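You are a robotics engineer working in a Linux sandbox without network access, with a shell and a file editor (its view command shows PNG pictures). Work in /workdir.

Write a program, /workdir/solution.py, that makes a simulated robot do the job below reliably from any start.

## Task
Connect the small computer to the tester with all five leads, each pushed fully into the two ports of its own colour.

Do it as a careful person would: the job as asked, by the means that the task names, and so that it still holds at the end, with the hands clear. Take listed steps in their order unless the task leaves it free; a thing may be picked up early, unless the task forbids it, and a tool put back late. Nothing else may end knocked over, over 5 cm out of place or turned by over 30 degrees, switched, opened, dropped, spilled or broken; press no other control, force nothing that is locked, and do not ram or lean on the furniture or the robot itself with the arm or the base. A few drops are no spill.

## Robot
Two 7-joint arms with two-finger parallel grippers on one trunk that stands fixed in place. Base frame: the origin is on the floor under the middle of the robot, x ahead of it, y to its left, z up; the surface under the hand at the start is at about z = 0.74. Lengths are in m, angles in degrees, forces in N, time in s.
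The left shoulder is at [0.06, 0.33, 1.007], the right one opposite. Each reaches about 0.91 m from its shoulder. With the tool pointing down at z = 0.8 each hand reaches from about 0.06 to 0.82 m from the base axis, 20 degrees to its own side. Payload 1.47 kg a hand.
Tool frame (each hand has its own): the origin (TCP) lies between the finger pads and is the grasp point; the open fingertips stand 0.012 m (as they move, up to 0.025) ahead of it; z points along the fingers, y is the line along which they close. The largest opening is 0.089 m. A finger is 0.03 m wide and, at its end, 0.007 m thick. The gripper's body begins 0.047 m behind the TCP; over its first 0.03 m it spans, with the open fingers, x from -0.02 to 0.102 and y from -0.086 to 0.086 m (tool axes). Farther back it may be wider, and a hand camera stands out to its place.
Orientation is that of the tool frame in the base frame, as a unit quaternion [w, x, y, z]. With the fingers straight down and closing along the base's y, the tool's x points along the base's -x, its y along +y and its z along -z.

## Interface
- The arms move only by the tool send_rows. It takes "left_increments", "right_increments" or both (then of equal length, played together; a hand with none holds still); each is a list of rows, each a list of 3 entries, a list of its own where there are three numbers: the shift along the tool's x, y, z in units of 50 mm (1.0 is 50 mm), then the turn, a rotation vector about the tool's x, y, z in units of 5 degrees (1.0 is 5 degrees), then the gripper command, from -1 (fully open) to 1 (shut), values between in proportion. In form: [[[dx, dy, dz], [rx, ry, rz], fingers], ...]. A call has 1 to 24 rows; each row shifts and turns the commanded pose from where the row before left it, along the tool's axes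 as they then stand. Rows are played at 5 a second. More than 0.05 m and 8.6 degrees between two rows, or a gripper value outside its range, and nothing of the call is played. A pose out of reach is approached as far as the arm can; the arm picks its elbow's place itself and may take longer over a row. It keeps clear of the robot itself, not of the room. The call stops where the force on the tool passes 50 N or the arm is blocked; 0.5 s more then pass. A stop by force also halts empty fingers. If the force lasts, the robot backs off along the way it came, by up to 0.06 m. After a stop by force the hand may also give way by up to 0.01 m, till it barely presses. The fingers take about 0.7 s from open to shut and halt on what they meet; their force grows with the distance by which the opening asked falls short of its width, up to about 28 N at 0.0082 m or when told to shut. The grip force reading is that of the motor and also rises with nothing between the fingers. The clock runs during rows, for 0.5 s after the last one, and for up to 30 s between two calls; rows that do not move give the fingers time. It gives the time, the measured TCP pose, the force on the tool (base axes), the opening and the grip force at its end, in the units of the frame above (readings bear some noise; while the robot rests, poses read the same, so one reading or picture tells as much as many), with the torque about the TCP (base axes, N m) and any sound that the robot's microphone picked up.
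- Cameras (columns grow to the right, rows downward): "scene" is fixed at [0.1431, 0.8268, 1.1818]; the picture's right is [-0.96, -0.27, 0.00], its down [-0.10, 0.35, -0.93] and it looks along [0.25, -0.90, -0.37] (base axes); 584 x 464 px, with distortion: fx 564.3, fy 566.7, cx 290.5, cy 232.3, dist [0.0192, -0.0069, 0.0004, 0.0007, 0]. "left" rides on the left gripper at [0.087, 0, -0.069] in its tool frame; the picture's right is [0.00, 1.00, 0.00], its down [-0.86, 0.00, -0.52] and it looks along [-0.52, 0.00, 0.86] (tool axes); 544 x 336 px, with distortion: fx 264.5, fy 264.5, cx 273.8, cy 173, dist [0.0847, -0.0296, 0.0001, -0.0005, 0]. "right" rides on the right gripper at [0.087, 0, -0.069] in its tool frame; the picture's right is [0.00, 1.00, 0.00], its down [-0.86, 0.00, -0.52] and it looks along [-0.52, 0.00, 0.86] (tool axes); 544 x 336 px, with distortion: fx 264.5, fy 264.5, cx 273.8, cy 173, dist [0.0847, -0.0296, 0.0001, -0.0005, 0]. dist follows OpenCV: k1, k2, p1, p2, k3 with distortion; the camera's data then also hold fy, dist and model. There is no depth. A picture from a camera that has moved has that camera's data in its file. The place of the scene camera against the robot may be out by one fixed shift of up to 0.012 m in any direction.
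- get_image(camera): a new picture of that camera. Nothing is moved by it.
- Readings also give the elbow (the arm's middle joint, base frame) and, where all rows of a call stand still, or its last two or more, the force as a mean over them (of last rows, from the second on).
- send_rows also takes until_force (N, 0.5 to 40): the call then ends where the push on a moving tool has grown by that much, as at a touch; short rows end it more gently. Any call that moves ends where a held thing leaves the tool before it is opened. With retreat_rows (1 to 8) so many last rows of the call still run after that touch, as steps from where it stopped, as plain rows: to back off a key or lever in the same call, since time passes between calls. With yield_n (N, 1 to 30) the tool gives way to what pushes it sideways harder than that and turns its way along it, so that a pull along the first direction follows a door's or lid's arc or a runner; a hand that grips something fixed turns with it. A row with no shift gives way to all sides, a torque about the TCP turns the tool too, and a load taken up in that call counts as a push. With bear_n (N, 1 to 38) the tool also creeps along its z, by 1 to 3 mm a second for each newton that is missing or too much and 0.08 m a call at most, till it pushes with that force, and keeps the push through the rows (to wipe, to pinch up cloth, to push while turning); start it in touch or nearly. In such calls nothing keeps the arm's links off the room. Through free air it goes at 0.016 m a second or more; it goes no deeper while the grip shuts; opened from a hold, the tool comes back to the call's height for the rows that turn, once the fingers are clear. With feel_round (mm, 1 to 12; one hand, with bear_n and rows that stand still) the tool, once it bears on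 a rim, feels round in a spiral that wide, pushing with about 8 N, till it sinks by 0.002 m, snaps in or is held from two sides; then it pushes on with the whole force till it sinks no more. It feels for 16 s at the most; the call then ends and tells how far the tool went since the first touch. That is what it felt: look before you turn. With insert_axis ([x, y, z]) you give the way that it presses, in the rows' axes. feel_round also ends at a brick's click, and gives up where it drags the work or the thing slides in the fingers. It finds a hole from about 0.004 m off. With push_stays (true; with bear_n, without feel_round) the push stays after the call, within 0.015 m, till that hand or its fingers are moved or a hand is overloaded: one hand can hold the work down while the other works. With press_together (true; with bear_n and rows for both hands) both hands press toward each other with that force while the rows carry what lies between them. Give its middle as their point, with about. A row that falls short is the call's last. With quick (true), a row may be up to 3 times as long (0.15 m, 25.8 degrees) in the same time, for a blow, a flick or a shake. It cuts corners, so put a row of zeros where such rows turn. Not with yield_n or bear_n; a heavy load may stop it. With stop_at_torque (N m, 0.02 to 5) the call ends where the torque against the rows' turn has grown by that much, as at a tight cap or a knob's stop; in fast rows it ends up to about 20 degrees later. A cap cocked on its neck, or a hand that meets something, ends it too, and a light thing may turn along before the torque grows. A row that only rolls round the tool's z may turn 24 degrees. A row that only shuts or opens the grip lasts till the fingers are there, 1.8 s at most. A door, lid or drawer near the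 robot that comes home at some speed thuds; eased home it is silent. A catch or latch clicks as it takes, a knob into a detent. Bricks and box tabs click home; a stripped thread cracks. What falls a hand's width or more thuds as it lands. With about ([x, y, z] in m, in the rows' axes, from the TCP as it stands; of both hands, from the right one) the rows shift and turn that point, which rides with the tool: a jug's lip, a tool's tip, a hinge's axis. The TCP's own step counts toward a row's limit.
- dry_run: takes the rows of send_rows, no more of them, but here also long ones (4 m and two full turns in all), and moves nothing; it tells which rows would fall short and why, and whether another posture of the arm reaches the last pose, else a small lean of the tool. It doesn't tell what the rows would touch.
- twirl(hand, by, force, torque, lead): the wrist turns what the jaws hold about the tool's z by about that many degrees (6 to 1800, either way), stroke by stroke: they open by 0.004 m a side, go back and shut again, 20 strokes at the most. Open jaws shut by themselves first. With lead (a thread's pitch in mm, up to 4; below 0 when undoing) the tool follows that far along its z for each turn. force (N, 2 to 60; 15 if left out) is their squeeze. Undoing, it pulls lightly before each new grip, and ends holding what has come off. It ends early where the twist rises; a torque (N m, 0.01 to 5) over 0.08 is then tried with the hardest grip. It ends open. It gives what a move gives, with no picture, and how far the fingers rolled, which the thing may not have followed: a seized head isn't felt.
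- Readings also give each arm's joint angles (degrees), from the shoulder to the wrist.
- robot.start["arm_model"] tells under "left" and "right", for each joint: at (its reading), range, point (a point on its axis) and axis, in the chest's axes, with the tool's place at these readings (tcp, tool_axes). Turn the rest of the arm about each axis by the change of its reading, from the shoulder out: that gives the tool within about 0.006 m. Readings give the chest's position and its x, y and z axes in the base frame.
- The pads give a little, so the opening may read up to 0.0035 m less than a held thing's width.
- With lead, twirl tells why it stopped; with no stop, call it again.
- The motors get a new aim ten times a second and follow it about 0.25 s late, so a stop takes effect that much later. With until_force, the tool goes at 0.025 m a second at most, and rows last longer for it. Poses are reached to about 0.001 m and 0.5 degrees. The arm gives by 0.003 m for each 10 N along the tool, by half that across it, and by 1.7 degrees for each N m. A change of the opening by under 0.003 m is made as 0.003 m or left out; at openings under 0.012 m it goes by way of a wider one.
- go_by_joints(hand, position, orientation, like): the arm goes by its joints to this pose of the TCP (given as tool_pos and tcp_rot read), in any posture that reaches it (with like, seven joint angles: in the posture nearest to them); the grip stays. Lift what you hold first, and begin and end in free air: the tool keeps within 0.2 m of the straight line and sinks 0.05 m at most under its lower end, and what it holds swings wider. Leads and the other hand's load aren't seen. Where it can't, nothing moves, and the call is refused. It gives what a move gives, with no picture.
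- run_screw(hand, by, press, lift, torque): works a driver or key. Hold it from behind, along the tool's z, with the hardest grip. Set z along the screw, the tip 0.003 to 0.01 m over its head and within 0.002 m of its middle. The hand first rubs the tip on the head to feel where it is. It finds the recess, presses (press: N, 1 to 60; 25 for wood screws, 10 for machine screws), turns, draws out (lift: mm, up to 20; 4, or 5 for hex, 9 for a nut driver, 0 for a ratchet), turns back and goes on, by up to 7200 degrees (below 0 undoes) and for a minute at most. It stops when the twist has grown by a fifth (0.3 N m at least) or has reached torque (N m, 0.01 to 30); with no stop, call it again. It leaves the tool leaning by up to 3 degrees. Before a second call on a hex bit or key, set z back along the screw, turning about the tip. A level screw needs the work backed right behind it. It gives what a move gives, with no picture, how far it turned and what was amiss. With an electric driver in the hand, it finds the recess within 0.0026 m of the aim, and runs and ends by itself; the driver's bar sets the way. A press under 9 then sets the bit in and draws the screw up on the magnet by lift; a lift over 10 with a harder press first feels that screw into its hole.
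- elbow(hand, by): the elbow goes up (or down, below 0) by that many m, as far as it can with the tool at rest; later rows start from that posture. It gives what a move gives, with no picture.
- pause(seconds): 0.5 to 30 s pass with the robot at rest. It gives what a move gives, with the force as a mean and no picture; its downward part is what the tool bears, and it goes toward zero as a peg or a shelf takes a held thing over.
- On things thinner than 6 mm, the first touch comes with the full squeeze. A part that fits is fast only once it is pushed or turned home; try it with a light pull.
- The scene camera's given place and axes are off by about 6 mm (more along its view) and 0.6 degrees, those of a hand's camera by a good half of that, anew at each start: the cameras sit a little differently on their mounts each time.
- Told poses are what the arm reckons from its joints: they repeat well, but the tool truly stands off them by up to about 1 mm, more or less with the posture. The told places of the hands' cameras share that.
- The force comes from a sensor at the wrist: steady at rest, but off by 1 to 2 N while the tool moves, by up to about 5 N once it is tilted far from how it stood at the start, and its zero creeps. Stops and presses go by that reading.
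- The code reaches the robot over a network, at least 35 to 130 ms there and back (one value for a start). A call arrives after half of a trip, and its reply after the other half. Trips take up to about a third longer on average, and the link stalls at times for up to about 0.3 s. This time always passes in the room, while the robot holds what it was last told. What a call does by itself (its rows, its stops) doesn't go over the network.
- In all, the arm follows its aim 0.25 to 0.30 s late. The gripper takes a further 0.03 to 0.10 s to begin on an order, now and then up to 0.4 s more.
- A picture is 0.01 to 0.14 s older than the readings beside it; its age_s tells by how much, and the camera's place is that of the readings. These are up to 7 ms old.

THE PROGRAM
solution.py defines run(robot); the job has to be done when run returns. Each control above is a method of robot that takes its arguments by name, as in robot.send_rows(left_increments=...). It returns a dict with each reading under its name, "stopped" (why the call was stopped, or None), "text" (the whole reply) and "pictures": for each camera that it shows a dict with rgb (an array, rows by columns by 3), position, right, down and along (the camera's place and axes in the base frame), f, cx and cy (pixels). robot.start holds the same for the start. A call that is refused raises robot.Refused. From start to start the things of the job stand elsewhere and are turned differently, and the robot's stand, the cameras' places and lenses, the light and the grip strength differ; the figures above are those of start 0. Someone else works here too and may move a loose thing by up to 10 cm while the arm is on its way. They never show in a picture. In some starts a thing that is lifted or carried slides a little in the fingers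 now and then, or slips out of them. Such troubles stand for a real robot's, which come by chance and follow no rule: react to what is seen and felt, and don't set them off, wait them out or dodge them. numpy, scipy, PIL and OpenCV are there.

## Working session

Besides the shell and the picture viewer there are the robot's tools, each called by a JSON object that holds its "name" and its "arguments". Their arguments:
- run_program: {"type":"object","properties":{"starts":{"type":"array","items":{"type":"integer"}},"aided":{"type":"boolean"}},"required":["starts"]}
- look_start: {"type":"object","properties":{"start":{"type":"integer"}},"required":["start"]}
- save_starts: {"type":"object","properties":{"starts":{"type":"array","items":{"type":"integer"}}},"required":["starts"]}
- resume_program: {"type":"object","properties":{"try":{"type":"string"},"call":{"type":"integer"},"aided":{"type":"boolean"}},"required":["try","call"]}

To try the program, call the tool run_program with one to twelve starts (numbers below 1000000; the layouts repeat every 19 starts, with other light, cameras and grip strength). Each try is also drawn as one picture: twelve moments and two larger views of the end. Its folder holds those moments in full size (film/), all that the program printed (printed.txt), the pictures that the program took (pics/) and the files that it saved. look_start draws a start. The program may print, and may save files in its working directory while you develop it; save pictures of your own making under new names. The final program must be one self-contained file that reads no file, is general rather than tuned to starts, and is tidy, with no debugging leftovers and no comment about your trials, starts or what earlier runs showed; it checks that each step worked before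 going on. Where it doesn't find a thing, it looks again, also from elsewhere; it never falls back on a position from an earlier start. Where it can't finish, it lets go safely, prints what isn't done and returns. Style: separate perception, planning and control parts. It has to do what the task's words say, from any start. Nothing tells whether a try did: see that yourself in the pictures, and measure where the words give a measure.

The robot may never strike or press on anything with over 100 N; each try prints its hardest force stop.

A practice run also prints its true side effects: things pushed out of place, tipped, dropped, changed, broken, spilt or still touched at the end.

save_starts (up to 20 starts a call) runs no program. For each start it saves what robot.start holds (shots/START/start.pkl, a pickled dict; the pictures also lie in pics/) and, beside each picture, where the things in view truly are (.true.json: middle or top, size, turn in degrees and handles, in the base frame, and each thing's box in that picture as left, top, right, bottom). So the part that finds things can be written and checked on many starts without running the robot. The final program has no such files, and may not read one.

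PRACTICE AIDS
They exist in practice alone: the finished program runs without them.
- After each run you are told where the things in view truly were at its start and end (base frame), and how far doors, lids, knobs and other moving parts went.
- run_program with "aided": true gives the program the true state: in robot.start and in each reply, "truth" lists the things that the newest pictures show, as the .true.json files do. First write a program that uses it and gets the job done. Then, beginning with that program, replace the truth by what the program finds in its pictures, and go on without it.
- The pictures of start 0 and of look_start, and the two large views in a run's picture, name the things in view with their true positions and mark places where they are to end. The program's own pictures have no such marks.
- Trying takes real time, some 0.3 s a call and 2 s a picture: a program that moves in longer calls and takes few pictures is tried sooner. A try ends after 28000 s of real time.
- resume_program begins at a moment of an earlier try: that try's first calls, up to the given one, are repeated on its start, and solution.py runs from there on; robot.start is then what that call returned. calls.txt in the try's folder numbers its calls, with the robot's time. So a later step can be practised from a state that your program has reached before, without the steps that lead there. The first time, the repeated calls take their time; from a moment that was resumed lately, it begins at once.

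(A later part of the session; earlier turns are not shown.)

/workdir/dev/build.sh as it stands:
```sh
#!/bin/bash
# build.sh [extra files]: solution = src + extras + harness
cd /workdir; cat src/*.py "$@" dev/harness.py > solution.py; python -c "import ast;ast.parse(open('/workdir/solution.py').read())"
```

```bash
cd /workdir; cat src/h_job.py
```

```text
class Worker:
    """One arm with the device on its side. The other arm keeps out of its way, or lends a hand."""

    MAX_STEPS, MAX_TRIES = 25, 6

    def __init__(self, arm, other_arm, panel, panels):
        self.arm, self.other_arm, self.side = arm, other_arm, arm.side
        self.panel, self.panels = panel, panels
        self.tried = {colour: [] for colour in COLOURS}
        self.tries, self.misses = Counter(), Counter()
        self.views, self.plugs, self.false_spots = [], [], []

    # ---- The job, step by step -----------------------------------------------

    def repeat(self, step, limit):
        """Do a step again and again while it finds work. Returns how often it did.

        A fit that breaks down on a poor picture is a setback like any other.
        """
        self.other_arm.park()
        for count in range(limit):
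            if self.arm.is_wound_up:
                self.arm.unwind()
            try:
                if not step():
                    return count
            except (Setback, ValueError, IndexError, cv2.error) as setback:
                print(setback)
                self.let_go()
        return limit

    def calibrate(self):
        """Measure the camera's mount and the panel's place. Tells whether to do it again."""
        self.arm.robot.tag = "cal"  #DEV
        views = [self.arm.look_from(pose, MAX_OPENING)
                 for pose in calibration_poses(self.panel, self.side)]
        mount, place, share = fit_mount(views, self.panel)
        note(self, f"calibrated {share:.2f}")  #DEV
        if share < 0.45:
            self.check_panel()
            return True
        self.arm.mount, self.panel.place = mount, on_table(place)
        views[0].camera = views[0].mounted(mount)
        self.panel.height = case_height(views[0], self.panel)
        return False

    def free_a_cord(self):
        """Peel a cord out from under the device. Tells whether there was one."""
        for view, plug in self.survey([c for c in COLOURS if c not in self.panel.plugged]):
            if is_caught(plug, self.panel):
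                clutter = clutter_map(view, plug)
                grasps = [*pinches(view, clutter, plug)]
                grasps += [replace(grasp, cost=grasp.cost + 70)
                           for grasp in square_grasps(view, clutter, plug)]
                grasp = cheapest(grasps, self.side, self.panels, self.tried[plug.colour])
                if grasp:
                    self.peel(grasp)
                    return True
        return False

    def connect_a_plug(self):
        """Check the ports and take one step toward filling them. Tells whether there was work."""
        if not self.check_panel():
            return False
        waiting = [colour for colour in self.panel.open_ports[::self.side]
                   if self.tries[colour] < self.MAX_TRIES]
        if not waiting:
            return False
        for colour in waiting:
            if colour in self.panel.hanging:
                self.tries[colour] += 2
                self.press_home(colour)
                return True
        options = [best_grasp(view, plug, self.side, self.panels, self.tried[plug.colour])
                   for view, plug in self.survey(waiting)]
        grasps = [grasp for grasp in options if grasp]
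        note(self, "survey", len(self.views), [f"{p.colour[0]}{p.score:.1f}" + (f"{g.style[:2]}{g.cost:.0f}" if g else "NO") for p, g in zip(self.plugs, options)])  #DEV
        buried = [plug for plug, grasp in zip(self.plugs, options)
                  if not grasp and plug.score > SURE_SCORE and self.tries[plug.colour] < 4]
        if buried or not grasps:
            colour = buried[0].colour if buried else min(waiting, key=self.tries.__getitem__)
            self.tries[colour] += 2
            self.tug(colour)
            return True
        grasp = next_grasp(grasps, self.panel, self.side)
        self.tries[grasp.plug.colour] += 1
        self.handle(grasp)
        return True

    def handle(self, grasp):
        """Seat a plug if it can be held squarely; otherwise make it lie better."""
        colour = grasp.plug.colour
        if grasp.style == "square":
            grasp = self.look_closer(grasp)
        note(self, "DO", colour, grasp.style, f"cost {grasp.cost:.0f} slide {np.linalg.norm(grasp.slide) / MM:.0f} at", np.round(grasp.plug.middle[:2] / MM), round(grasp.plug.pose.heading / DEG))  #DEV
        self.reach(grasp)
        if grasp.style == "pinch":
            self.move_aside(grasp.plug, self.grip(grasp))
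        elif grasp.style == "square":
            held = self.square_up(grasp)
            if grasp.plug.kind.fits(self.arm.width):
                self.seat(colour, held)
                self.tried[colour] = []
            if self.arm.holds_something:
                self.move_aside(grasp.plug, held)
        self.let_go()

    # ---- Looking -------------------------------------------------------------

    def check_panel(self):
        """See where the panel stands and how deep its plugs sit. Tells whether it was seen.

        A plug that snapped in and has stood two more pushes is home, however it looks.
        """
        if self.arm.heard_pop or self.other_arm.heard_pop:
            self.arm.heard_pop = self.other_arm.heard_pop = False
            for panel in self.panels:
                panel.latched.clear()
        panel, readings = self.panel, []
        limits = {colour: SEATED_GAP if panel.latched.get(colour, 0) < 2 else np.inf
                  for colour in panel.plugged | set(panel.latched)}
        for pose in inspection_poses(panel, self.side) + panel_search_poses(self.side):
            self.arm.robot.tag = "inspect"  #DEV
            view = self.arm.look_from(pose, MAX_OPENING)
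            place = track_panel(view, panel, 2 * PANEL_EDGES)
            if place is not None:
                if np.linalg.norm(place[:2] - panel.place[:2]) > 2.5 * MM: note(self, "panel moved", (place - panel.place) * [1e3, 1e3, 1e3, 57.3])  #DEV
                panel.place = place
                readings.append([port_gap(view, panel, colour) for colour in COLOURS])
                gaps = dict(zip(COLOURS, np.median(readings, axis=0)))
                out = {colour for colour, limit in limits.items() if gaps[colour] >= limit}
                if not out or len(readings) == 3:
                    break
                note(self, "odd gaps", np.array(readings[-1]) / MM, panel.plugged)  #DEV
        if not readings:
            print(f"the {self.arm.hand} hand does not see its panel")
            return False
        panel.hanging = {colour: gaps[colour] for colour in out if np.isfinite(gaps[colour])}
        panel.plugged = set(limits) - out | set(panel.hanging)
        return True

    def survey(self, colours):
        """Look over the mat. Returns a view and a plug for each of the colours that is found."""
        best, self.views = {}, []
        for pose in survey_poses(self.panel, self.side):
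            self.arm.robot.tag = "over"  #DEV
            view = self.arm.look_from(pose, 0.0)
            self.views.append(view)
            for plug in find_plugs(view, self.panels, colours):
                doubted = any(np.linalg.norm(plug.middle - spot) < 15 * MM
                              for spot in self.false_spots)
                own = sidedness(plug, self.side, self.panels)
                rank = plug.score - 0.2 * doubted - 0.3 * (own < 0)
                if own > -0.12 and (plug.colour not in best or rank > best[plug.colour][0]):
                    best[plug.colour] = rank, view, plug
            sure = [plug.middle for rank, _, plug in best.values() if rank > SURE_SCORE]
            cord_needed = bool(sure) and clearance(np.array(sure), self.panels) < 45 * MM
            if len(sure) == len(colours) and len(self.views) > 1 + cord_needed:
                break
        sightings = [best[colour][1:] for colour in colours if colour in best]
        self.plugs = [plug for _, plug in sightings]
        for plug in self.plugs:
            plug.cord = trace_cord(self.views, plug, self.panels)
        return sightings

    def look_closer(self, grasp):
        """Measure a plug from just above it and plan the square grasp anew."""
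        plug, tried = grasp.plug, self.tried[grasp.plug.colour]
        self.arm.robot.tag = "close " + plug.colour  #DEV
        view = self.arm.look_from(close_look_pose(grasp.tool, grasp.opening, self.panels),
                                  grasp.opening)
        yaws = plug.pose.heading + np.r_[-20:21:10, 160:201:20] * DEG
        found = locate_on_mat(view, plug.colour, plug.middle, yaws, 12 * MM,
                              hidden_mask(view, self.panels))
        if found.score < LIKELY_SCORE:
            self.false_spots.append(plug.middle)
            tried.append(grasp)
            raise Setback(f"the {plug.colour} plug is not where it was seen")
        found.cord = plug.cord
        closer = cheapest(square_grasps(view, clutter_map(view, found), found), self.side,
                          self.panels, tried)
        if closer is None:
            tried.append(grasp)
            raise Setback(f"there is no room for the hand at the {plug.colour} plug")
        return closer

    def sight_port(self, colour):
        self.arm.robot.tag = "AB " + colour  #DEV
        place = track_panel(self.arm.look(), self.panel, PANEL_EDGES)
        if place is not None and np.linalg.norm(place[:2] - self.panel.place[:2]) > 2.5 * MM: note(self, "panel moved", (place - self.panel.place) * [1e3, 1e3, 1e3, 57.3])  #DEV
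        if place is not None:
            self.panel.place = place
        else: note(self, "panel unseen")  #DEV
        return self.panel.port(colour)

    # ---- Handling leads on the mat -------------------------------------------

    def reach(self, grasp):
        """Land the fingers on the mat and slide them to where the grasp ends."""
        arm, above = self.arm, grasp.landing.advanced(z=-0.07)
        self.tried[grasp.plug.colour].append(grasp)
        if grasp.style == "square" and abs(wrap(arm.aim.heading - above.heading)) < 30 * DEG:
            arm.set_opening(grasp.opening)
            arm.move(above)
        else:
            arm.opening = grasp.opening
            arm.fly(above)
        short = arm.lower(grasp.landing)
        if short > 2 * MM: note(self, f"short {short / MM:.1f}")  #DEV
        if short > 5 * MM:
            raise Setback(f"something is in the way at the {grasp.plug.colour} plug")
        if grasp.slide.any():
            start = arm.aim
            if arm.travel((start.shifted(grasp.slide), 0.06), until_force=8):
                way_back = start.p - arm.aim.p
                arm.move(arm.aim.shifted(way_back / max(np.linalg.norm(way_back) / 0.025, 1)))
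                raise Setback(f"the {grasp.plug.colour} lead is held back")

    def drag(self, *waypoints, force=5):
        """Move a lead along, giving up if it is held back."""
        self.arm.move(*waypoints, speed=0.06, until_force=force)

    def grip(self, grasp):
        """Shut the fingers on a lead. Returns the plug's pose in the tool frame."""
        arm, plug = self.arm, grasp.plug
        arm.set_opening(0.0)
        if grasp.style == "pinch": note(self, f"pinch w {arm.width / MM:.1f}")  #DEV
        if not arm.holds_something:
            raise Setback(f"the fingers missed the {plug.colour} lead")
        if grasp.style == "square":
            return centred_in_hand(arm.pose, plug)
        return arm.pose.inverse() @ plug.pose

    def carry(self, end, held):
        arm, width = self.arm, self.arm.width
        self.drag(*carrying_way(arm.aim, end, self.side, held, self.panels))
        if arm.width < width - 1.5 * MM or not arm.holds_something:
            raise Setback("the lead slipped out of the fingers")

    def move_aside(self, plug, held):
        """Bring a held plug over a clear place near where it lay."""
        others = [other for other in self.plugs if other.colour != plug.colour]
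        place = clear_place(self.views, plug, held, others, self.side, self.panels)
        note(self, "aside", np.round((place.p - plug.pose.p)[:2] / MM))  #DEV
        self.carry((place @ held.inverse()).shifted(UP * (PORT_HEIGHT + 5 * MM)), held)

    def tug(self, colour):
        """Draw a plug that is out of sight or out of reach into the open by its cord."""
        found = find_stretches(self.views, colour, self.panels)
        if not found:
            raise Setback(f"the {colour} lead is not seen")
        far_port = self.panels[self.side > 0].port(colour).p
        far_end = max((middle for middle, _ in found), key=lambda p: np.linalg.norm(p - far_port))
        plug = next((plug for plug in self.plugs if plug.colour == colour),
                    Plug(colour, lying_pose(far_end, 0.0)))
        grasp = cheapest(tugs(self.views, plug, found, self.side), self.side, self.panels,
                         self.tried[colour])
        if grasp is None:
            raise Setback(f"there is no room for the hand at the {colour} lead")
        note(self, "TUG", colour, f"cost {grasp.cost:.0f}", np.round(grasp.tool.p[:2] / MM), np.round(plug.middle[:2] / MM))  #DEV
        self.reach(grasp)
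        held = self.grip(grasp)
        self.carry(tug_end(self.arm.aim, plug, self.panels), held)
        self.let_go()

    def square_up(self, grasp):
        """Grip a plug so that it lies flat between the fingers. Returns its pose in them."""
        arm, colour, kind = self.arm, grasp.plug.colour, grasp.plug.kind
        held = self.grip(grasp)
        if not kind.fits(arm.width):
            note(self, "regrip", colour, f"{arm.width / MM:.1f}")  #DEV
            arm.set_opening(max(grasp.opening, arm.width + 4 * MM))
            held = self.grip(grasp)
        if kind.fits(arm.width) and not (kind.is_nearly_square and self.misses[colour] % 2):
            return held
        note(self, "ROLLED", colour, f"{arm.width / MM:.1f}")  #DEV
        if kind.is_round or not kind.height - MM < arm.width < kind.diagonal + MM:
            raise Setback(f"the fingers do not hold the {colour} plug squarely")
        if not kind.fits(arm.width):
            held = held.advanced(z=axis_rise(kind, arm.width))
        return self.turn_in_hand(colour, held)

    def turn_in_hand(self, colour, held):
        """Hold a plug up, and let the other hand roll it by its tip while the fingers are open.

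        A twisted cord would roll it back at once if this were done on the mat.
        Returns the plug's pose in the tool frame.
        """
        arm, helper, kind = self.arm, self.other_arm, KINDS[colour]
        meeting, wide = meeting_pose(self.panels, colour, self.side), kind.diagonal + 5 * MM
        upright = Pose(meeting.p - 20 * MM * UP, tool_axes(meeting.heading, GRASP_TILT))
        self.carry(upright, held)
        self.drag(meeting, force=8)
        arm.look()
        plug, quarter = arm.pose @ held, helper.side * 90 * DEG
        try:
            helper.opening = wide
            helper.fly(tip_pose(plug, quarter).advanced(z=-40 * MM))
            self.arm.robot.tag = "tip"  #DEV
            helper.look()
            if helper.lower(tip_pose(plug, quarter)) > 3 * MM:
                raise Setback(f"the other hand does not get at the {colour} plug")
            for roll in (quarter, 0.0):
                plug = self.feel_tip(plug, roll, wide)
            for _ in range(4):
                helper.move(tip_pose(plug, 0.0))
                helper.set_opening(0.0)
                if not helper.holds_something:
                    raise Setback(f"the other hand lost the {colour} plug")
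                body_width = arm.width
                arm.set_opening(wide)
                helper.settle()
                roll = helper.side * roll_needed(kind, body_width, helper.width)
                helper.move(*(tip_pose(plug, share * roll) for share in np.linspace(0, 1, 13)))
                arm.set_opening(0.0)
                tipw = helper.width  #DEV
                helper.set_opening(wide)
                arm.look()
                arm.settle()
                note(self, "turned", f"{roll / DEG:.0f} tip {tipw / MM:.1f} -> {arm.width / MM:.1f}")  #DEV
                held = centred_in_hand(arm.pose, Plug(colour, plug))
                if kind.fits(arm.width):
                    break
        except Setback as setback:
            print(setback)
        arm.set_opening(0.0)
        helper.set_opening(wide)
        helper.travel((helper.aim.advanced(z=-50 * MM), 0.08))
        helper.park()
        arm.travel((upright, 0.06))
        return held

    def feel_tip(self, plug, roll, opening):
        """Let the other hand grip a plug's tip, reaching deeper if it finds nothing.

        Returns the plug's pose, corrected by how far the grip drew the hand aside.
        """
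        helper = self.other_arm
        for _ in range(3):
            helper.set_opening(opening)
            helper.move(tip_pose(plug, roll))
            before, across = helper.pose.p, helper.pose.R[:, 1]
            helper.set_opening(0.0)
            note(self, "felt", f"{helper.width / MM:.1f}", (helper.pose.p - before) @ helper.pose.R / MM)  #DEV
            if helper.holds_something:
                return plug.shifted(2.5 * across * ((helper.pose.p - before) @ across))
            plug = plug.advanced(x=-2.5 * MM)
        raise Setback("the other hand does not find the plug's tip")

    def let_go(self):
        """Set down whatever the fingers hold, and rise with them empty."""
        arm = self.arm
        for _ in range(3):
            if arm.holds_something:
                floor = setting_down(arm.aim, arm.width + 8 * MM, self.panels)
                arm.travel((raised(floor, arm.aim.p[2]), 0.025), until_force=9)
                below = Pose(arm.aim.p * [1, 1, 0] + floor.p * UP, arm.aim.R)
                arm.travel((below, 0.025), until_force=4)
                roomy = hand_clearance(arm.aim, arm.width + 20 * MM, self.panels) > 0
                arm.set_opening(arm.width + (20 if roomy else 8) * MM)
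            arm.rise()
            if not arm.holds_something:
                return
            note(self, "still holding")  #DEV

    def peel(self, grasp):
        """Pull a caught cord out, while the other hand tips the device up off it."""
        arm, helper, plug = self.arm, self.other_arm, grasp.plug
        note(self, "PEEL", plug.colour, grasp.style, f"cost {grasp.cost:.0f}", np.round(plug.middle[:2] / MM))  #DEV
        self.reach(grasp)
        held, inward, touch = self.grip(grasp), self.panel.pose.R[:, 0], tipping_pose(self.panel)
        try:
            helper.opening = 0.0
            helper.fly(touch.shifted(-18 * MM * inward))
            helper.zero()
            helper.travel((touch.shifted(12 * MM * inward), 0.025), until_force=5)
            touch = helper.pose
            helper.tip_up(inward)
            note(self, "bears", helper.load, (helper.pose.p - touch.p) / MM)  #DEV
            way = peeling_way(arm.aim, self.panel, self.side)
            arm.travel(*((pose, 0.025) for pose in way), until_force=12)
            note(self, "pulled", arm.load, helper.load, (helper.pose.p - touch.p) / MM)  #DEV
        finally:
            helper.travel((touch.shifted(-3 * MM * inward), 0.01),
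                          (touch.shifted(-20 * MM * inward), 0.05))
            helper.park()
        self.tried[plug.colour] = []
        if arm.holds_something:
            self.move_aside(replace(plug, pose=lying_pose(
                plug.middle + (arm.aim.p - grasp.tool.p) * [1, 1, 0], plug.pose.heading)), held)
        self.let_go()

    # ---- Plugging in ---------------------------------------------------------

    def seat(self, colour, held):
        """Bring a held plug to its port and push it in."""
        arm, kind, port = self.arm, KINDS[colour], self.panel.port(colour)
        for gap, above in ((80 * MM, 40 * MM), (38 * MM, 0.0)):
            self.carry(before_port(port, kind, held, gap, above), held)
            port = self.sight_port(colour)
        arm.move(before_port(port, kind, held, 22 * MM), speed=0.05)
        home, inward = port @ held.inverse(), port.R[:, 0]
        arm.zero()
        arm.travel((before_port(port, kind, held, 3 * MM), 0.025),
                   (home.shifted(-inward * 6 * MM), 0.012), until_force=8)
        if self.misses[colour] % 3 == 2:
            arm.feel_for_hole(inward)
        self.panel.latched.pop(colour, None)
        self.push_in(colour, held)

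    def press_home(self, colour):
        """Take hold of a plug that hangs in its port and push it the rest of the way."""
        arm, panel, port = self.arm, self.panel, self.panel.port(colour)
        gap, held = min(panel.hanging[colour], 6 * MM), pressing_hold(colour)
        note(self, "PRESS", colour, gap / MM)  #DEV
        if gap > LOOSE_GAP:
            panel.latched.pop(colour, None)
        self.survey([])
        tool = port.advanced(x=-gap) @ held.inverse()
        arm.opening = KINDS[colour].width + 16 * MM
        arm.fly(tool.advanced(z=-40 * MM))
        self.arm.robot.tag = "press"  #DEV
        arm.look()
        if arm.lower(tool) > 3 * MM:
            raise Setback(f"something is in the way at the {colour} port")
        arm.zero()
        arm.set_opening(0.0)
        if not arm.holds_something:
            panel.plugged.discard(colour)
            raise Setback(f"the {colour} port is empty")
        self.push_in(colour, held)
        if arm.holds_something:
            below = port.apply([-WORKING_GAP, 0.0, KINDS[colour].height / 2 - PORT_HEIGHT])
            self.move_aside(Plug(colour, lying_pose(below, port.heading)), held)
        self.let_go()

    def push_in(self, colour, held):
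        """Push a held plug on and let go of it. One that misses its port stays in the fingers."""
        arm, panel, kind = self.arm, self.panel, KINDS[colour]
        port = panel.port(colour)
        inward = port.R[:, 0]
        for attempt in range(3):
            arm.push(port)
            note(self, "home" if arm.heard_snap else "STUCK", np.round(port.R.T @ (arm.pose.p - (port @ held.inverse()).p) / MM, 1), np.round(port.R.T @ arm.load))  #DEV
            arm.ease_off()
            missing = (port.p - (arm.pose @ held).p) @ inward
            is_wedged = colour not in panel.latched and 2 * MM < missing < kind.tip_length - 3 * MM
            if arm.heard_snap or attempt == 2 or not is_wedged:
                break
            arm.set_opening(kind.width + 4 * MM)  # lets the plug line up with its port
            arm.set_opening(0.0)
        if arm.heard_snap:
            panel.latched[colour] = 0
        elif colour in panel.latched:
            panel.latched[colour] += 1
        else:
            self.misses[colour] += 1
            if not arm.holds_fast(inward):
                back = arm.aim.shifted(-(kind.tip_length + 25 * MM) * inward)
                if not arm.travel((back, 0.025), until_force=8):
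                    panel.plugged.discard(colour)
                    return
                arm.ease_off()
            note(self, "HANGS")  #DEV
        panel.plugged.add(colour)
        arm.set_opening(kind.width + 7 * MM)
        arm.travel((arm.aim.shifted(-6 * MM * inward), 0.04))


def find_devices(arms):
    """Look round until both panels are found. Returns them from left to right."""
    panels = []

    def search(view):
        for panel in find_panels(view):
            place, agreeing = fit_panel(view, panel, 5 * MM)
            known = any(np.linalg.norm(place[:2] - other.place[:2]) < 0.15 for other in panels)
            if agreeing > 35 and not known:
                panels.append(replace(panel, place=place))

    for arm in arms:
        search(arm.first_view)
        if arm.is_wound_up:
            arm.unwind()
    for poses in zip(*(panel_search_poses(arm.side) for arm in arms)):
        for arm, pose in zip(arms, poses):
            if len(panels) < 2:
                arm.robot.tag = "search"  #DEV
                search(arm.look_from(pose, MAX_OPENING))
    return sorted(panels[:2], key=lambda panel: -panel.place[1])


def run(robot):
    left, right = Arm(robot, "left"), Arm(robot, "right")
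    panels = find_devices([left, right])
    if len(panels) < 2:
        print("Not done: the two port panels were not found, so no lead is connected.")
        return
    workers = [Worker(left, right, panels[0], panels), Worker(right, left, panels[1], panels)]
    for worker in workers:
        worker.repeat(worker.calibrate, 3)
    robot.log.append(dict(tag="state", panels=[(p.place.copy(), p.colours, p.height) for p in panels], mounts=[left.mount, right.mount]))  #DEV
    for _ in range(4):
        for worker in reversed(workers):
            worker.tries.clear()
            if len(worker.panel.plugged) < len(COLOURS):
                worker.repeat(worker.free_a_cord, 4)
        if not sum(worker.repeat(worker.connect_a_plug, Worker.MAX_STEPS) for worker in workers):
            break
    left.park()
    right.park()
    missing = [f"{colour} at the {'tester' if panel.height == TESTER_HEIGHT else 'computer'}"
               for panel in panels for colour in panel.open_ports]
    print(f"Not plugged in: {', '.join(missing)}." if missing else "All five leads are connected.")
```

```bash
cd /workdir; dev/build.sh; cp -r src dev/src_032; tail -5 solution.py
```

```text
    try: _run(REC)
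    except (Exception,Capped): print(traceback.format_exc()[-700:].replace(chr(10)," | "))
    finally:
        pickle.dump(REC.log,open('log.pkl','wb')); pickle.dump(REC.calls,open('calls.pkl','wb')); open('notes.txt','w').write('\n'.join(NOTES)+'\n')
        _print(sum(' ! ' in n for n in NOTES)-1,'setbacks;',NOTES[-1][:200])
```

{"name": "run_program", "arguments": {"starts": [137,140,143,144,150,139,133,147,135,141,145,149]}}

```text
start 137: the program ran to its end; ended at 886 s after 497 calls; force stops 0; side effects: none; picture: runs/032_start137/film.png
truly, at the start (base frame, m): white keyboard lead middle [0.382, -0.153, 0.742]; white keyboard plug middle [0.365, 0.106, 0.745], turned 4.0 degrees; white keyboard plug middle [0.399, -0.412, 0.745], turned -176.0 degrees; blue video lead middle [0.431, 0.012, 0.742]; blue video plug middle [0.448, 0.258, 0.745], turned -4.0 degrees; blue video plug middle [0.413, -0.235, 0.745], turned 176.0 degrees; red power lead middle [0.504, -0.176, 0.744]; red power plug middle [0.554, 0.076, 0.746], turned -18.0 degrees; red power plug middle [0.495, -0.434, 0.746], turned 174.0 degrees; yellow network lead middle [0.516, -0.142, 0.743]; yellow network plug middle [0.476, 0.104, 0.747], turned 12.0 degrees; yellow network plug middle [0.579, -0.383, 0.747], turned -163.0 degrees; green sound lead middle [0.51, -0.084, 0.744]; green sound plug middle [0.54, 0.175, 0.745], turned -4.0 degrees; green sound plug middle [0.51, -0.34, 0.746], turned -164.0 degrees; tester middle [0.658, -0.2, 0.8], turned -92.0 degrees
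truly, at the end (base frame, m): white keyboard lead middle [0.444, -0.115, 0.758]; white keyboard plug middle [0.577, 0.012, 0.78], turned -86.0 degrees; white keyboard plug middle [0.557, -0.239, 0.78], turned -92.0 degrees; blue video lead middle [0.47, 0.015, 0.755]; blue video plug middle [0.566, 0.183, 0.78], turned -86.0 degrees; blue video plug middle [0.56, -0.153, 0.78], turned -92.0 degrees; red power lead middle [0.489, -0.045, 0.762]; red power plug middle [0.569, 0.14, 0.78], turned 95.0 degrees; yellow network lead middle [0.488, -0.093, 0.763]; yellow network plug middle [0.573, 0.097, 0.78], turned -83.0 degrees; yellow network plug middle [0.561, -0.197, 0.78], turned -91.0 degrees; green sound lead middle [0.483, -0.083, 0.755]; green sound plug middle [0.577, 0.055, 0.78], turned -87.0 degrees; green sound plug middle [0.558, -0.282, 0.78], turned -92.0 degrees; new board middle [0.475, 0.485, 0.759], turned -90.0 degrees; pink foam pad middle [0.475, 0.485, 0.743], turned -90.0 degrees
2 setbacks;  497  886 ! All five leads are connected.

start 140: the program ran to its end; ended at 1187 s after 710 calls; force stops 0; side effects: none; picture: runs/032_start140/film.png
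truly, at the start (base frame, m): white keyboard lead middle [0.354, 0.005, 0.742]; white keyboard plug middle [0.373, 0.264, 0.745], turned -4.0 degrees; white keyboard plug middle [0.335, -0.253, 0.745], turned 176.0 degrees; blue video lead middle [0.476, -0.065, 0.744]; blue video plug middle [0.479, 0.168, 0.745], turned -24.0 degrees; blue video plug middle [0.512, -0.305, 0.745], turned -177.0 degrees; red power lead middle [0.446, -0.135, 0.744]; red power plug middle [0.506, 0.106, 0.746], turned -31.0 degrees; red power plug middle [0.424, -0.391, 0.746], turned 169.0 degrees; yellow network lead middle [0.436, 0.029, 0.743]; yellow network plug middle [0.454, 0.278, 0.747], turned 0.0 degrees; yellow network plug middle [0.426, -0.221, 0.747], turned 174.0 degrees; green sound lead middle [0.425, 0.057, 0.744]; green sound plug middle [0.41, 0.306, 0.745], turned 5.0 degrees; green sound plug middle [0.494, -0.152, 0.746], turned -120.0 degrees; small computer middle [0.634, 0.065, 0.779], turned -94.0 degrees
truly, at the end (base frame, m): white keyboard lead middle [0.414, -0.125, 0.756]; white keyboard plug middle [0.529, -0.015, 0.78], turned -93.0 degrees; white keyboard plug middle [0.542, -0.259, 0.78], turned -90.0 degrees; blue video lead middle [0.448, -0.018, 0.757]; blue video plug middle [0.54, 0.157, 0.78], turned -93.0 degrees; blue video plug middle [0.541, -0.173, 0.78], turned -88.0 degrees; red power lead middle [0.454, -0.054, 0.759]; red power plug middle [0.538, 0.114, 0.78], turned -93.0 degrees; red power plug middle [0.541, -0.13, 0.78], turned -89.0 degrees; yellow network lead middle [0.452, -0.041, 0.756]; yellow network plug middle [0.536, 0.071, 0.78], turned -94.0 degrees; yellow network plug middle [0.543, -0.215, 0.78],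 turned -92.0 degrees; green sound lead middle [0.448, -0.11, 0.762]; green sound plug middle [0.534, 0.028, 0.78], turned -93.0 degrees; green sound plug middle [0.545, -0.302, 0.78], turned 91.0 degrees; new board middle [0.425, 0.485, 0.759], turned -90.0 degrees
5 setbacks;  710 1187 ! All five leads are connected.

start 143: the program ran to its end; ended at 696 s after 419 calls; force stops 0; side effects: none; picture: runs/032_start143/film.png
truly, at the start (base frame, m): white keyboard lead middle [0.344, 0.075, 0.742]; white keyboard plug middle [0.36, 0.334, 0.745], turned -4.0 degrees; white keyboard plug middle [0.328, -0.184, 0.745], turned 176.0 degrees; blue video lead middle [0.375, -0.117, 0.743]; blue video plug middle [0.372, 0.125, 0.745], turned -3.0 degrees; blue video plug middle [0.398, -0.36, 0.745], turned -177.0 degrees; red power lead middle [0.405, 0.038, 0.743]; red power plug middle [0.39, 0.298, 0.746], turned 3.0 degrees; red power plug middle [0.475, -0.206, 0.749], turned -150.0 degrees; yellow network lead middle [0.466, -0.103, 0.743]; yellow network plug middle [0.464, 0.146, 0.747], turned 0.0 degrees; yellow network plug middle [0.468, -0.353, 0.747], turned -180.0 degrees; green sound lead middle [0.444, 0.106, 0.743]; green sound plug middle [0.412, 0.366, 0.745], turned 7.0 degrees; green sound plug middle [0.481, -0.154, 0.745], turned -171.0 degrees; tester middle [0.624, -0.147, 0.8], turned -90.0 degrees
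truly, at the end (base frame, m): white keyboard lead middle [0.413, -0.042, 0.757]; white keyboard plug middle [0.54, 0.04, 0.78], turned -95.0 degrees; white keyboard plug middle [0.524, -0.19, 0.779], turned -91.0 degrees; blue video lead middle [0.428, 0.054, 0.763]; blue video plug middle [0.541, 0.211, 0.78], turned -89.0 degrees; blue video plug middle [0.525, -0.104, 0.78], turned -91.0 degrees; red power lead middle [0.418, 0.042, 0.754]; red power plug middle [0.541, 0.168, 0.78], turned -90.0 degrees; red power plug middle [0.525, -0.061, 0.78], turned -90.0 degrees; yellow network lead middle [0.44, -0.036, 0.757]; yellow network plug middle [0.543, 0.125, 0.78], turned -90.0 degrees; yellow network plug middle [0.527, -0.147, 0.78], turned -90.0 degrees; green sound lead middle [0.438, -0.047, 0.756]; green sound plug middle [0.543, 0.082, 0.78], turned -90.0 degrees; green sound plug middle [0.527, -0.233, 0.78], turned -91.0 degrees; new board middle [0.425, 0.535, 0.759], turned -90.0 degrees
0 setbacks;  419  696 ! All five leads are connected.

start 144: the program ran to its end; ended at 1383 s after 871 calls; force stops 0; side effects: test sound b is still touched; picture: runs/032_start144/film.png
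truly, at the start (base frame, m): white keyboard lead middle [0.269, -0.126, 0.742]; white keyboard plug middle [0.241, 0.131, 0.745], turned 14.0 degrees; white keyboard plug middle [0.274, -0.386, 0.745], turned -180.0 degrees; blue video lead middle [0.321, -0.126, 0.742]; blue video plug middle [0.328, 0.12, 0.745], turned 1.0 degrees; blue video plug middle [0.317, -0.374, 0.745], turned 178.0 degrees; red power lead middle [0.328, 0.041, 0.744]; red power plug middle [0.25, 0.284, 0.746], turned 13.0 degrees; red power plug middle [0.365, -0.21, 0.746], turned 178.0 degrees; yellow network lead middle [0.403, -0.008, 0.743]; yellow network plug middle [0.402, 0.242, 0.747], turned 0.0 degrees; yellow network plug middle [0.405, -0.257, 0.747], turned -180.0 degrees; green sound lead middle [0.445, -0.01, 0.742]; green sound plug middle [0.447, 0.252, 0.745], turned 0.0 degrees; green sound plug middle [0.445, -0.272, 0.745], turned 180.0 degrees; tester middle [0.573, -0.219, 0.8], turned -88.0 degrees
truly, at the end (base frame, m): white keyboard lead middle [0.349, -0.142, 0.756]; white keyboard plug middle [0.47, -0.019, 0.78], turned -88.0 degrees; white keyboard plug middle [0.475, -0.265, 0.779], turned -87.0 degrees; blue video lead middle [0.368, -0.018, 0.756]; blue video plug middle [0.463, 0.152, 0.78], turned -86.0 degrees; blue video plug middle [0.47, -0.179, 0.78], turned -89.0 degrees; red power lead middle [0.35, -0.022, 0.754]; red power plug middle [0.465, 0.11, 0.78], turned -88.0 degrees; red power plug middle [0.471, -0.136, 0.78], turned -88.0 degrees; yellow network lead middle [0.388, -0.109, 0.756]; yellow network plug middle [0.468, 0.066, 0.78], turned -85.0 degrees; yellow network plug middle [0.473, -0.222, 0.78], turned -88.0 degrees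; green sound lead middle [0.353, -0.143, 0.771]; green sound plug middle [0.471, 0.024, 0.78], turned -87.0 degrees; green sound plug middle [0.384, -0.311, 0.822], turned -111.0 degrees; tester middle [0.573, -0.219, 0.8], turned -88.0 degrees
9 setbacks;  871 1383 ! e |     self.seat(colour, held) |     ~~~~~~~~~^^^^^^^^^^^^^^ |   File "solution.py", line 1955, in seat |     port = self.sight_port(colour) |   File "solution.py", line 1744, in sight_po

start 150: the program ran to its end; ended at 805 s after 479 calls; force stops 0; side effects: none; picture: runs/032_start150/film.png
truly, at the start (base frame, m): white keyboard lead middle [0.395, 0.004, 0.742]; white keyboard plug middle [0.359, 0.261, 0.745], turned 8.0 degrees; white keyboard plug middle [0.43, -0.253, 0.745], turned -172.0 degrees; blue video lead middle [0.4, -0.185, 0.743]; blue video plug middle [0.408, 0.061, 0.746], turned -2.0 degrees; blue video plug middle [0.388, -0.431, 0.745], turned 177.0 degrees; red power lead middle [0.45, -0.142, 0.742]; red power plug middle [0.446, 0.117, 0.746], turned 1.0 degrees; red power plug middle [0.455, -0.402, 0.746], turned -179.0 degrees; yellow network lead middle [0.549, -0.037, 0.743]; yellow network plug middle [0.596, 0.209, 0.747], turned -5.0 degrees; yellow network plug middle [0.495, -0.28, 0.747], turned 169.0 degrees; green sound lead middle [0.559, -0.059, 0.743]; green sound plug middle [0.564, 0.202, 0.745], turned 2.0 degrees; green sound plug middle [0.55, -0.32, 0.745], turned 178.0 degrees; tester middle [0.669, -0.271, 0.8], turned -93.0 degrees
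truly, at the end (base frame, m): white keyboard lead middle [0.45, -0.177, 0.759]; white keyboard plug middle [0.582, -0.086, 0.78], turned -88.0 degrees; white keyboard plug middle [0.568, -0.309, 0.78], turned -92.0 degrees; blue video lead middle [0.473, -0.085, 0.759]; blue video plug middle [0.575, 0.085, 0.78], turned -87.0 degrees; blue video plug middle [0.572, -0.223, 0.78], turned -92.0 degrees; red power lead middle [0.465, -0.106, 0.756]; red power plug middle [0.577, 0.042, 0.78], turned -88.0 degrees; red power plug middle [0.574, -0.181, 0.78], turned -92.0 degrees; yellow network lead middle [0.494, -0.094, 0.759]; yellow network plug middle [0.58, 0.0, 0.78], turned -89.0 degrees; yellow network plug middle [0.572, -0.266, 0.78], turned 87.0 degrees; green sound lead middle [0.489, -0.159, 0.756]; green sound plug middle [0.583, -0.043, 0.78], turned -88.0 degrees; green sound plug middle [0.569, -0.352, 0.78], turned 125.0 degrees; new board middle [0.475, 0.435, 0.759], turned -90.0 degrees
1 setbacks;  479  805 ! All five leads are connected.

start 139: the program ran to its end; ended at 822 s after 511 calls; force stops 0; side effects: none; picture: runs/032_start139/film.png
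truly, at the start (base frame, m): white keyboard lead middle [0.282, -0.002, 0.742]; white keyboard plug middle [0.291, 0.257, 0.745], turned -2.0 degrees; white keyboard plug middle [0.275, -0.261, 0.745], turned 178.0 degrees; blue video lead middle [0.238, -0.07, 0.742]; blue video plug middle [0.229, 0.176, 0.745], turned -3.0 degrees; blue video plug middle [0.241, -0.316, 0.745], turned 173.0 degrees; red power lead middle [0.398, -0.135, 0.743]; red power plug middle [0.356, 0.119, 0.746], turned 9.0 degrees; red power plug middle [0.43, -0.392, 0.746], turned -173.0 degrees; yellow network lead middle [0.411, -0.059, 0.743]; yellow network plug middle [0.406, 0.185, 0.747], turned 0.0 degrees; yellow network plug middle [0.393, -0.301, 0.747], turned -177.0 degrees; green sound lead middle [0.484, 0.024, 0.742]; green sound plug middle [0.508, 0.285, 0.745], turned -5.0 degrees; green sound plug middle [0.461, -0.237, 0.745], turned 175.0 degrees; tester middle [0.579, -0.217, 0.8], turned -89.0 degrees
truly, at the end (base frame, m): white keyboard lead middle [0.36, -0.116, 0.757]; white keyboard plug middle [0.477, -0.014, 0.78], turned -94.0 degrees; white keyboard plug middle [0.481, -0.262, 0.779], turned -89.0 degrees; blue video lead middle [0.387, -0.006, 0.764]; blue video plug middle [0.489, 0.157, 0.78], turned -94.0 degrees; blue video plug middle [0.479, -0.176, 0.78], turned -89.0 degrees; red power lead middle [0.368, -0.036, 0.755]; red power plug middle [0.487, 0.114, 0.78], turned -94.0 degrees; red power plug middle [0.478, -0.133, 0.78], turned -88.0 degrees; yellow network lead middle [0.38, -0.062, 0.755]; yellow network plug middle [0.485, 0.072, 0.78], turned -95.0 degrees; yellow network plug middle [0.482, -0.219, 0.78], turned -89.0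 degrees; green sound lead middle [0.383, -0.122, 0.757]; green sound plug middle [0.483, 0.028, 0.78], turned -94.0 degrees; green sound plug middle [0.484, -0.305, 0.78], turned -89.0 degrees; new board middle [0.375, 0.485, 0.759], turned -90.0 degrees
1 setbacks;  511  822 ! All five leads are connected.

start 133: the program ran to its end; ended at 795 s after 472 calls; force stops 0; side effects: none; picture: runs/032_start133/film.png
truly, at the start (base frame, m): white keyboard lead middle [0.323, -0.102, 0.742]; white keyboard plug middle [0.306, 0.157, 0.745], turned 4.0 degrees; white keyboard plug middle [0.341, -0.361, 0.745], turned -176.0 degrees; blue video lead middle [0.371, 0.077, 0.742]; blue video plug middle [0.37, 0.325, 0.745], turned 0.0 degrees; blue video plug middle [0.374, -0.17, 0.745], turned -180.0 degrees; red power lead middle [0.44, -0.112, 0.742]; red power plug middle [0.405, 0.141, 0.746], turned 1.0 degrees; red power plug middle [0.478, -0.367, 0.746], turned -173.0 degrees; yellow network lead middle [0.419, 0.082, 0.744]; yellow network plug middle [0.407, 0.331, 0.747], turned 4.0 degrees; yellow network plug middle [0.439, -0.163, 0.747], turned -166.0 degrees; green sound lead middle [0.544, -0.089, 0.742]; green sound plug middle [0.49, 0.167, 0.745], turned 12.0 degrees; green sound plug middle [0.6, -0.345, 0.745], turned -168.0 degrees; small computer middle [0.635, 0.128, 0.779], turned -93.0 degrees
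truly, at the end (base frame, m): white keyboard lead middle [0.421, -0.029, 0.758]; white keyboard plug middle [0.531, 0.047, 0.78], turned -93.0 degrees; white keyboard plug middle [0.515, -0.189, 0.78], turned -96.0 degrees; blue video lead middle [0.43, 0.063, 0.759]; blue video plug middle [0.541, 0.219, 0.78], turned -93.0 degrees; blue video plug middle [0.523, -0.103, 0.78], turned -96.0 degrees; red power lead middle [0.436, 0.034, 0.754]; red power plug middle [0.539, 0.176, 0.78], turned -93.0 degrees; red power plug middle [0.528, -0.061, 0.78], turned -96.0 degrees; yellow network lead middle [0.438, 0.027, 0.756]; yellow network plug middle [0.538, 0.133, 0.78], turned -95.0 degrees; yellow network plug middle [0.521, -0.146, 0.78], turned 84.0 degrees; green sound lead middle [0.414, -0.061, 0.755]; green sound plug middle [0.536, 0.09, 0.78], turned -93.0 degrees; green sound plug middle [0.513, -0.232, 0.78], turned -96.0 degrees; new board middle [0.425, 0.535, 0.759], turned -90.0 degrees
0 setbacks;  472  795 ! All five leads are connected.

start 147: the program ran to its end; ended at 635 s after 393 calls; force stops 0; side effects: none; picture: runs/032_start147/film.png
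truly, at the start (base frame, m): white keyboard lead middle [0.283, -0.024, 0.743]; white keyboard plug middle [0.308, 0.23, 0.745], turned -2.0 degrees; white keyboard plug middle [0.283, -0.281, 0.745], turned -176.0 degrees; blue video lead middle [0.293, -0.086, 0.744]; blue video plug middle [0.262, 0.156, 0.746], turned 9.0 degrees; blue video plug middle [0.312, -0.33, 0.745], turned 180.0 degrees; red power lead middle [0.356, -0.045, 0.742]; red power plug middle [0.363, 0.215, 0.746], turned -1.0 degrees; red power plug middle [0.351, -0.305, 0.746], turned 179.0 degrees; yellow network lead middle [0.415, 0.002, 0.743]; yellow network plug middle [0.436, 0.246, 0.747], turned -4.0 degrees; yellow network plug middle [0.389, -0.235, 0.747], turned -170.0 degrees; green sound lead middle [0.405, -0.112, 0.743]; green sound plug middle [0.391, 0.149, 0.745], turned 3.0 degrees; green sound plug middle [0.413, -0.374, 0.745], turned -177.0 degrees; small computer middle [0.567, 0.005, 0.779], turned -87.0 degrees
truly, at the end (base frame, m): white keyboard lead middle [0.365, -0.161, 0.762]; white keyboard plug middle [0.474, -0.086, 0.78], turned -87.0 degrees; white keyboard plug middle [0.478, -0.31, 0.78], turned -91.0 degrees; blue video lead middle [0.366, -0.082, 0.763]; blue video plug middle [0.463, 0.085, 0.78], turned -86.0 degrees; blue video plug middle [0.478, -0.224, 0.78], turned -91.0 degrees; red power lead middle [0.357, -0.055, 0.756]; red power plug middle [0.466, 0.043, 0.78], turned -87.0 degrees; red power plug middle [0.479, -0.181, 0.78], turned -90.0 degrees; yellow network lead middle [0.384, -0.103, 0.756]; yellow network plug middle [0.47, 0.0, 0.78], turned -87.0 degrees; yellow network plug middle [0.48, -0.267, 0.78], turned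 -91.0 degrees; green sound lead middle [0.389, -0.164, 0.756]; green sound plug middle [0.473, -0.043, 0.78], turned -87.0 degrees; green sound plug middle [0.48, -0.353, 0.78], turned -89.0 degrees; tester middle [0.578, -0.268, 0.8], turned -90.0 degrees
0 setbacks;  393  635 ! All five leads are connected.

start 135: the program ran to its end; ended at 753 s after 451 calls; force stops 0; side effects: none; picture: runs/032_start135/film.png
truly, at the start (base frame, m): white keyboard lead middle [0.248, -0.119, 0.742]; white keyboard plug middle [0.236, 0.141, 0.745], turned 3.0 degrees; white keyboard plug middle [0.26, -0.378, 0.745], turned -177.0 degrees; blue video lead middle [0.321, -0.107, 0.742]; blue video plug middle [0.322, 0.141, 0.745], turned 0.0 degrees; blue video plug middle [0.321, -0.354, 0.745], turned 180.0 degrees; red power lead middle [0.41, 0.011, 0.744]; red power plug middle [0.385, 0.264, 0.746], turned 10.0 degrees; red power plug middle [0.411, -0.236, 0.746], turned -164.0 degrees; yellow network lead middle [0.411, -0.068, 0.743]; yellow network plug middle [0.41, 0.179, 0.748], turned -3.0 degrees; yellow network plug middle [0.393, -0.314, 0.747], turned 171.0 degrees; green sound lead middle [0.433, -0.082, 0.742]; green sound plug middle [0.443, 0.18, 0.745], turned -2.0 degrees; green sound plug middle [0.425, -0.344, 0.745], turned 178.0 degrees; tester middle [0.575, -0.203, 0.8], turned -92.0 degrees
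truly, at the end (base frame, m): white keyboard lead middle [0.344, -0.117, 0.758]; white keyboard plug middle [0.465, 0.001, 0.78], turned -90.0 degrees; white keyboard plug middle [0.474, -0.242, 0.78], turned -92.0 degrees; blue video lead middle [0.372, 0.008, 0.758]; blue video plug middle [0.464, 0.173, 0.78], turned -90.0 degrees; blue video plug middle [0.477, -0.156, 0.78], turned -92.0 degrees; red power lead middle [0.372, -0.009, 0.758]; red power plug middle [0.465, 0.13, 0.78], turned -90.0 degrees; red power plug middle [0.479, -0.113, 0.78], turned -92.0 degrees; yellow network lead middle [0.377, -0.071, 0.761]; yellow network plug middle [0.467, 0.087, 0.78], turned -89.0 degrees; yellow network plug middle [0.477, -0.199, 0.78], turned -92.0 degrees; green sound lead middle [0.375, -0.101, 0.759]; green sound plug middle [0.467, 0.044, 0.78], turned -90.0 degrees; green sound plug middle [0.475, -0.285, 0.78], turned -92.0 degrees; new board middle [0.375, 0.485, 0.759], turned -90.0 degrees
0 setbacks;  451  753 ! All five leads are connected.

start 141: the program ran to its end; ended at 728 s after 429 calls; force stops 0; side effects: none; picture: runs/032_start141/film.png
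truly, at the start (base frame, m): white keyboard lead middle [0.328, -0.136, 0.742]; white keyboard plug middle [0.287, 0.12, 0.745], turned 9.0 degrees; white keyboard plug middle [0.369, -0.392, 0.745], turned -171.0 degrees; blue video lead middle [0.268, 0.038, 0.742]; blue video plug middle [0.232, 0.283, 0.745], turned 8.0 degrees; blue video plug middle [0.304, -0.206, 0.745], turned -172.0 degrees; red power lead middle [0.361, 0.024, 0.742]; red power plug middle [0.365, 0.283, 0.746], turned -1.0 degrees; red power plug middle [0.381, -0.233, 0.746], turned -166.0 degrees; yellow network lead middle [0.392, -0.05, 0.743]; yellow network plug middle [0.393, 0.2, 0.747], turned 0.0 degrees; yellow network plug middle [0.392, -0.299, 0.747], turned 179.0 degrees; green sound lead middle [0.429, -0.039, 0.742]; green sound plug middle [0.438, 0.223, 0.745], turned -2.0 degrees; green sound plug middle [0.422, -0.301, 0.745], turned 178.0 degrees; small computer middle [0.583, 0.083, 0.779], turned -89.0 degrees
truly, at the end (base frame, m): white keyboard lead middle [0.35, -0.13, 0.758]; white keyboard plug middle [0.486, -0.005, 0.78], turned -89.0 degrees; white keyboard plug middle [0.465, -0.259, 0.78], turned -92.0 degrees; blue video lead middle [0.38, -0.008, 0.761]; blue video plug middle [0.481, 0.167, 0.78], turned -88.0 degrees; blue video plug middle [0.467, -0.173, 0.78], turned -92.0 degrees; red power lead middle [0.366, -0.027, 0.756]; red power plug middle [0.483, 0.124, 0.78], turned -89.0 degrees; red power plug middle [0.469, -0.13, 0.78], turned -92.0 degrees; yellow network lead middle [0.371, -0.07, 0.756]; yellow network plug middle [0.486, 0.081, 0.78], turned -89.0 degrees; yellow network plug middle [0.468, -0.216, 0.78], turned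 -92.0 degrees; green sound lead middle [0.387, -0.1, 0.761]; green sound plug middle [0.487, 0.038, 0.78], turned -88.0 degrees; green sound plug middle [0.466, -0.302, 0.78], turned 71.0 degrees; new board middle [0.375, 0.485, 0.759], turned -90.0 degrees
0 setbacks;  429  728 ! All five leads are connected.

start 145: the program ran to its end; ended at 1280 s after 694 calls; force stops 0; side effects: none; picture: runs/032_start145/film.png
truly, at the start (base frame, m): white keyboard lead middle [0.392, -0.246, 0.743]; white keyboard plug middle [0.314, 0.002, 0.745], turned 18.0 degrees; white keyboard plug middle [0.456, -0.497, 0.745], turned -167.0 degrees; blue video lead middle [0.354, -0.104, 0.742]; blue video plug middle [0.371, 0.143, 0.745], turned -3.0 degrees; blue video plug middle [0.339, -0.352, 0.745], turned 176.0 degrees; red power lead middle [0.459, -0.181, 0.742]; red power plug middle [0.464, 0.078, 0.746], turned -1.0 degrees; red power plug middle [0.455, -0.441, 0.746], turned 179.0 degrees; yellow network lead middle [0.538, -0.051, 0.743]; yellow network plug middle [0.58, 0.195, 0.747], turned -8.0 degrees; yellow network plug middle [0.509, -0.297, 0.747], turned 179.0 degrees; green sound lead middle [0.53, -0.226, 0.742]; green sound plug middle [0.542, 0.025, 0.745], turned -20.0 degrees; green sound plug middle [0.524, -0.485, 0.745], turned 177.0 degrees; small computer middle [0.666, -0.034, 0.779], turned -86.0 degrees
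truly, at the end (base frame, m): white keyboard lead middle [0.443, -0.24, 0.756]; white keyboard plug middle [0.574, -0.127, 0.78], turned -86.0 degrees; white keyboard plug middle [0.565, -0.365, 0.78], turned -95.0 degrees; blue video lead middle [0.471, -0.139, 0.762]; blue video plug middle [0.561, 0.043, 0.78], turned -81.0 degrees; blue video plug middle [0.571, -0.28, 0.78], turned -92.0 degrees; red power lead middle [0.464, -0.149, 0.756]; red power plug middle [0.565, 0.001, 0.78], turned -86.0 degrees; red power plug middle [0.576, -0.237, 0.78], turned -94.0 degrees; yellow network lead middle [0.472, -0.161, 0.759]; yellow network plug middle [0.569, -0.041, 0.78], turned -86.0 degrees; yellow network plug middle [0.57, -0.322, 0.781], turned -95.0 degrees; green sound lead middle [0.482, -0.224, 0.754]; green sound plug middle [0.573, -0.084, 0.78], turned -86.0 degrees; green sound plug middle [0.564, -0.408, 0.78], turned -95.0 degrees; new board middle [0.475, 0.385, 0.759], turned -90.0 degrees
7 setbacks;  694 1280 ! All five leads are connected.

start 149: the program ran to its end; ended at 616 s after 385 calls; force stops 0; side effects: none; picture: runs/032_start149/film.png
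truly, at the start (base frame, m): white keyboard lead middle [0.278, -0.143, 0.742]; white keyboard plug middle [0.268, 0.116, 0.745], turned 2.0 degrees; blue video lead middle [0.347, 0.001, 0.743]; blue video plug middle [0.373, 0.248, 0.745], turned -4.0 degrees; blue video plug middle [0.314, -0.244, 0.745], turned 173.0 degrees; red power lead middle [0.342, -0.029, 0.742]; red power plug middle [0.314, 0.225, 0.746], turned 8.0 degrees; red power plug middle [0.369, -0.284, 0.746], turned -175.0 degrees; yellow network lead middle [0.406, -0.094, 0.744]; yellow network plug middle [0.428, 0.148, 0.747], turned -19.0 degrees; yellow network plug middle [0.411, -0.341, 0.747], turned 179.0 degrees; green sound lead middle [0.411, -0.02, 0.743]; green sound plug middle [0.414, 0.24, 0.745], turned -1.0 degrees; green sound plug middle [0.409, -0.28, 0.75], turned -176.0 degrees; tester middle [0.577, -0.216, 0.8], turned -89.0 degrees; small computer middle [0.574, 0.069, 0.779], turned -93.0 degrees
truly, at the end (base frame, m): white keyboard lead middle [0.35, -0.136, 0.758]; white keyboard plug middle [0.471, -0.012, 0.78], turned -93.0 degrees; white keyboard plug middle [0.479, -0.261, 0.78], turned -89.0 degrees; blue video lead middle [0.383, -0.003, 0.76]; blue video plug middle [0.479, 0.16, 0.78], turned -93.0 degrees; blue video plug middle [0.477, -0.175, 0.78], turned -89.0 degrees; red power lead middle [0.366, -0.025, 0.756]; red power plug middle [0.477, 0.117, 0.78], turned -93.0 degrees; red power plug middle [0.476, -0.132, 0.78], turned -89.0 degrees; yellow network lead middle [0.374, -0.084, 0.756]; yellow network plug middle [0.477, 0.074, 0.78], turned -93.0 degrees; yellow network plug middle [0.48, -0.218, 0.78], turned -89.0 degrees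; green sound lead middle [0.398, -0.107, 0.759]; green sound plug middle [0.476, 0.031, 0.78], turned -93.0 degrees; green sound plug middle [0.482, -0.304, 0.78], turned 91.0 degrees; new board middle [0.375, 0.485, 0.759], turned -90.0 degrees
0 setbacks;  385  616 ! All five leads are connected.
```

```bash
cd /workdir/dev; cat n.sh; X="odd gaps" W=130 ./n.sh 032 144
```

```text
#!/bin/bash
# n.sh RUN start...: notes without routine lines
r=$1; shift
for s in "$@"; do echo "== $s"; grep -E "^ *[0-9]+ +[0-9]+ [lr!] " /workdir/runs/${r}_start$s/notes.txt | grep -vE " survey | aside | home |DO .* square cost [0-9] slide 0|pinch w|changed by as much|short [0-4]\.|calibrated 0.[7-9]${X:+|$X}" | sed -E 's/ +/ /g; s/^ ?([0-9]+) [0-9]+ /\1 /; s/the (left|right) arm fell short//; s/cost |slide 0 |at |DO //g; s/([0-9])\.[0-9]*/\1/g; s/\[ /[/g; s/ \{.*//' | cut -c1-${W:-70} | tr '\n' ';' ; echo; done
== 144
173 l blue square 25 [328 117] 90;322 r green rake 138 slide 90 [439 -259] -102;371 r green rake 164 slide 112 [457 -282] -105;376 ! HOOKED stopped in row 4 (right hand): the force on the tool changed by as muc [1 0 -1] [0 -0 0];384 r PRESS blue 3;405 r STUCK [-0 0 0] [-22 -0 1];408 r HANGS;418 r PRESS blue 1;439 r STUCK [-0 -0 -0] [-24 -1 2];442 r HANGS;452 r PRESS blue 1;474 r STUCK [0 -0 -0] [-26 1 3];477 r HANGS;487 r PRESS yellow 2;508 r STUCK [-0 0 0 ] [-22 -1 3];523 r green pinch 170 [461 -294] -84;526 r short 9;526 ! something is in the way the green plug;538 r green rake 195 slide 79 [461 -294] -84;543 ! the green lead is held back;556 r green pinch 147 [454 -282] -50;564 ! HOOKED stopped in row 5 (right hand): the force on the tool changed by as muc [2 1 -3] [0 -0 0];573 r PRESS yellow 1;594 r STUCK [-0 0 -1] [-22 1 2];611 r TUG green 179 [347 -205] [460 -299];640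 r PRESS blue 2;661 r STUCK [-0 0 0] [-23 -1 2];664 r HANGS;674 r PRESS blue 3;696 r STUCK [-0 0 0] [-24 0 3];699 r HANGS;711 r green square 118 [388 -226] -32;720 ! HOOKED stopped in row 6 (right hand): the force on the tool changed by as muc [-1 -1 -1] [0 -0 0];733 r green square 64 [410 -244] -47;736 r short 12;736 ! something is in the way the green plug;744 r PRESS blue 1;765 r STUCK [-0 0 0] [-24 1 2];768 r HANGS;788 r green rake 165 slide 80 [407 -248] -30;791 r short 9;791 ! something is in the way the green plug;804 r green pinch 179 [407 -248] -32;825 r green square 50 [377 -352] -3;846 r STUCK [-9 -0 -0] [-23 -0 2];871 ! e | self.seat(colour, held) | ~~~~~~~~~^^^^^^^^^^^^^^ | File "solution.py", line 1955, in se| port = self.sight_port(colour);
```

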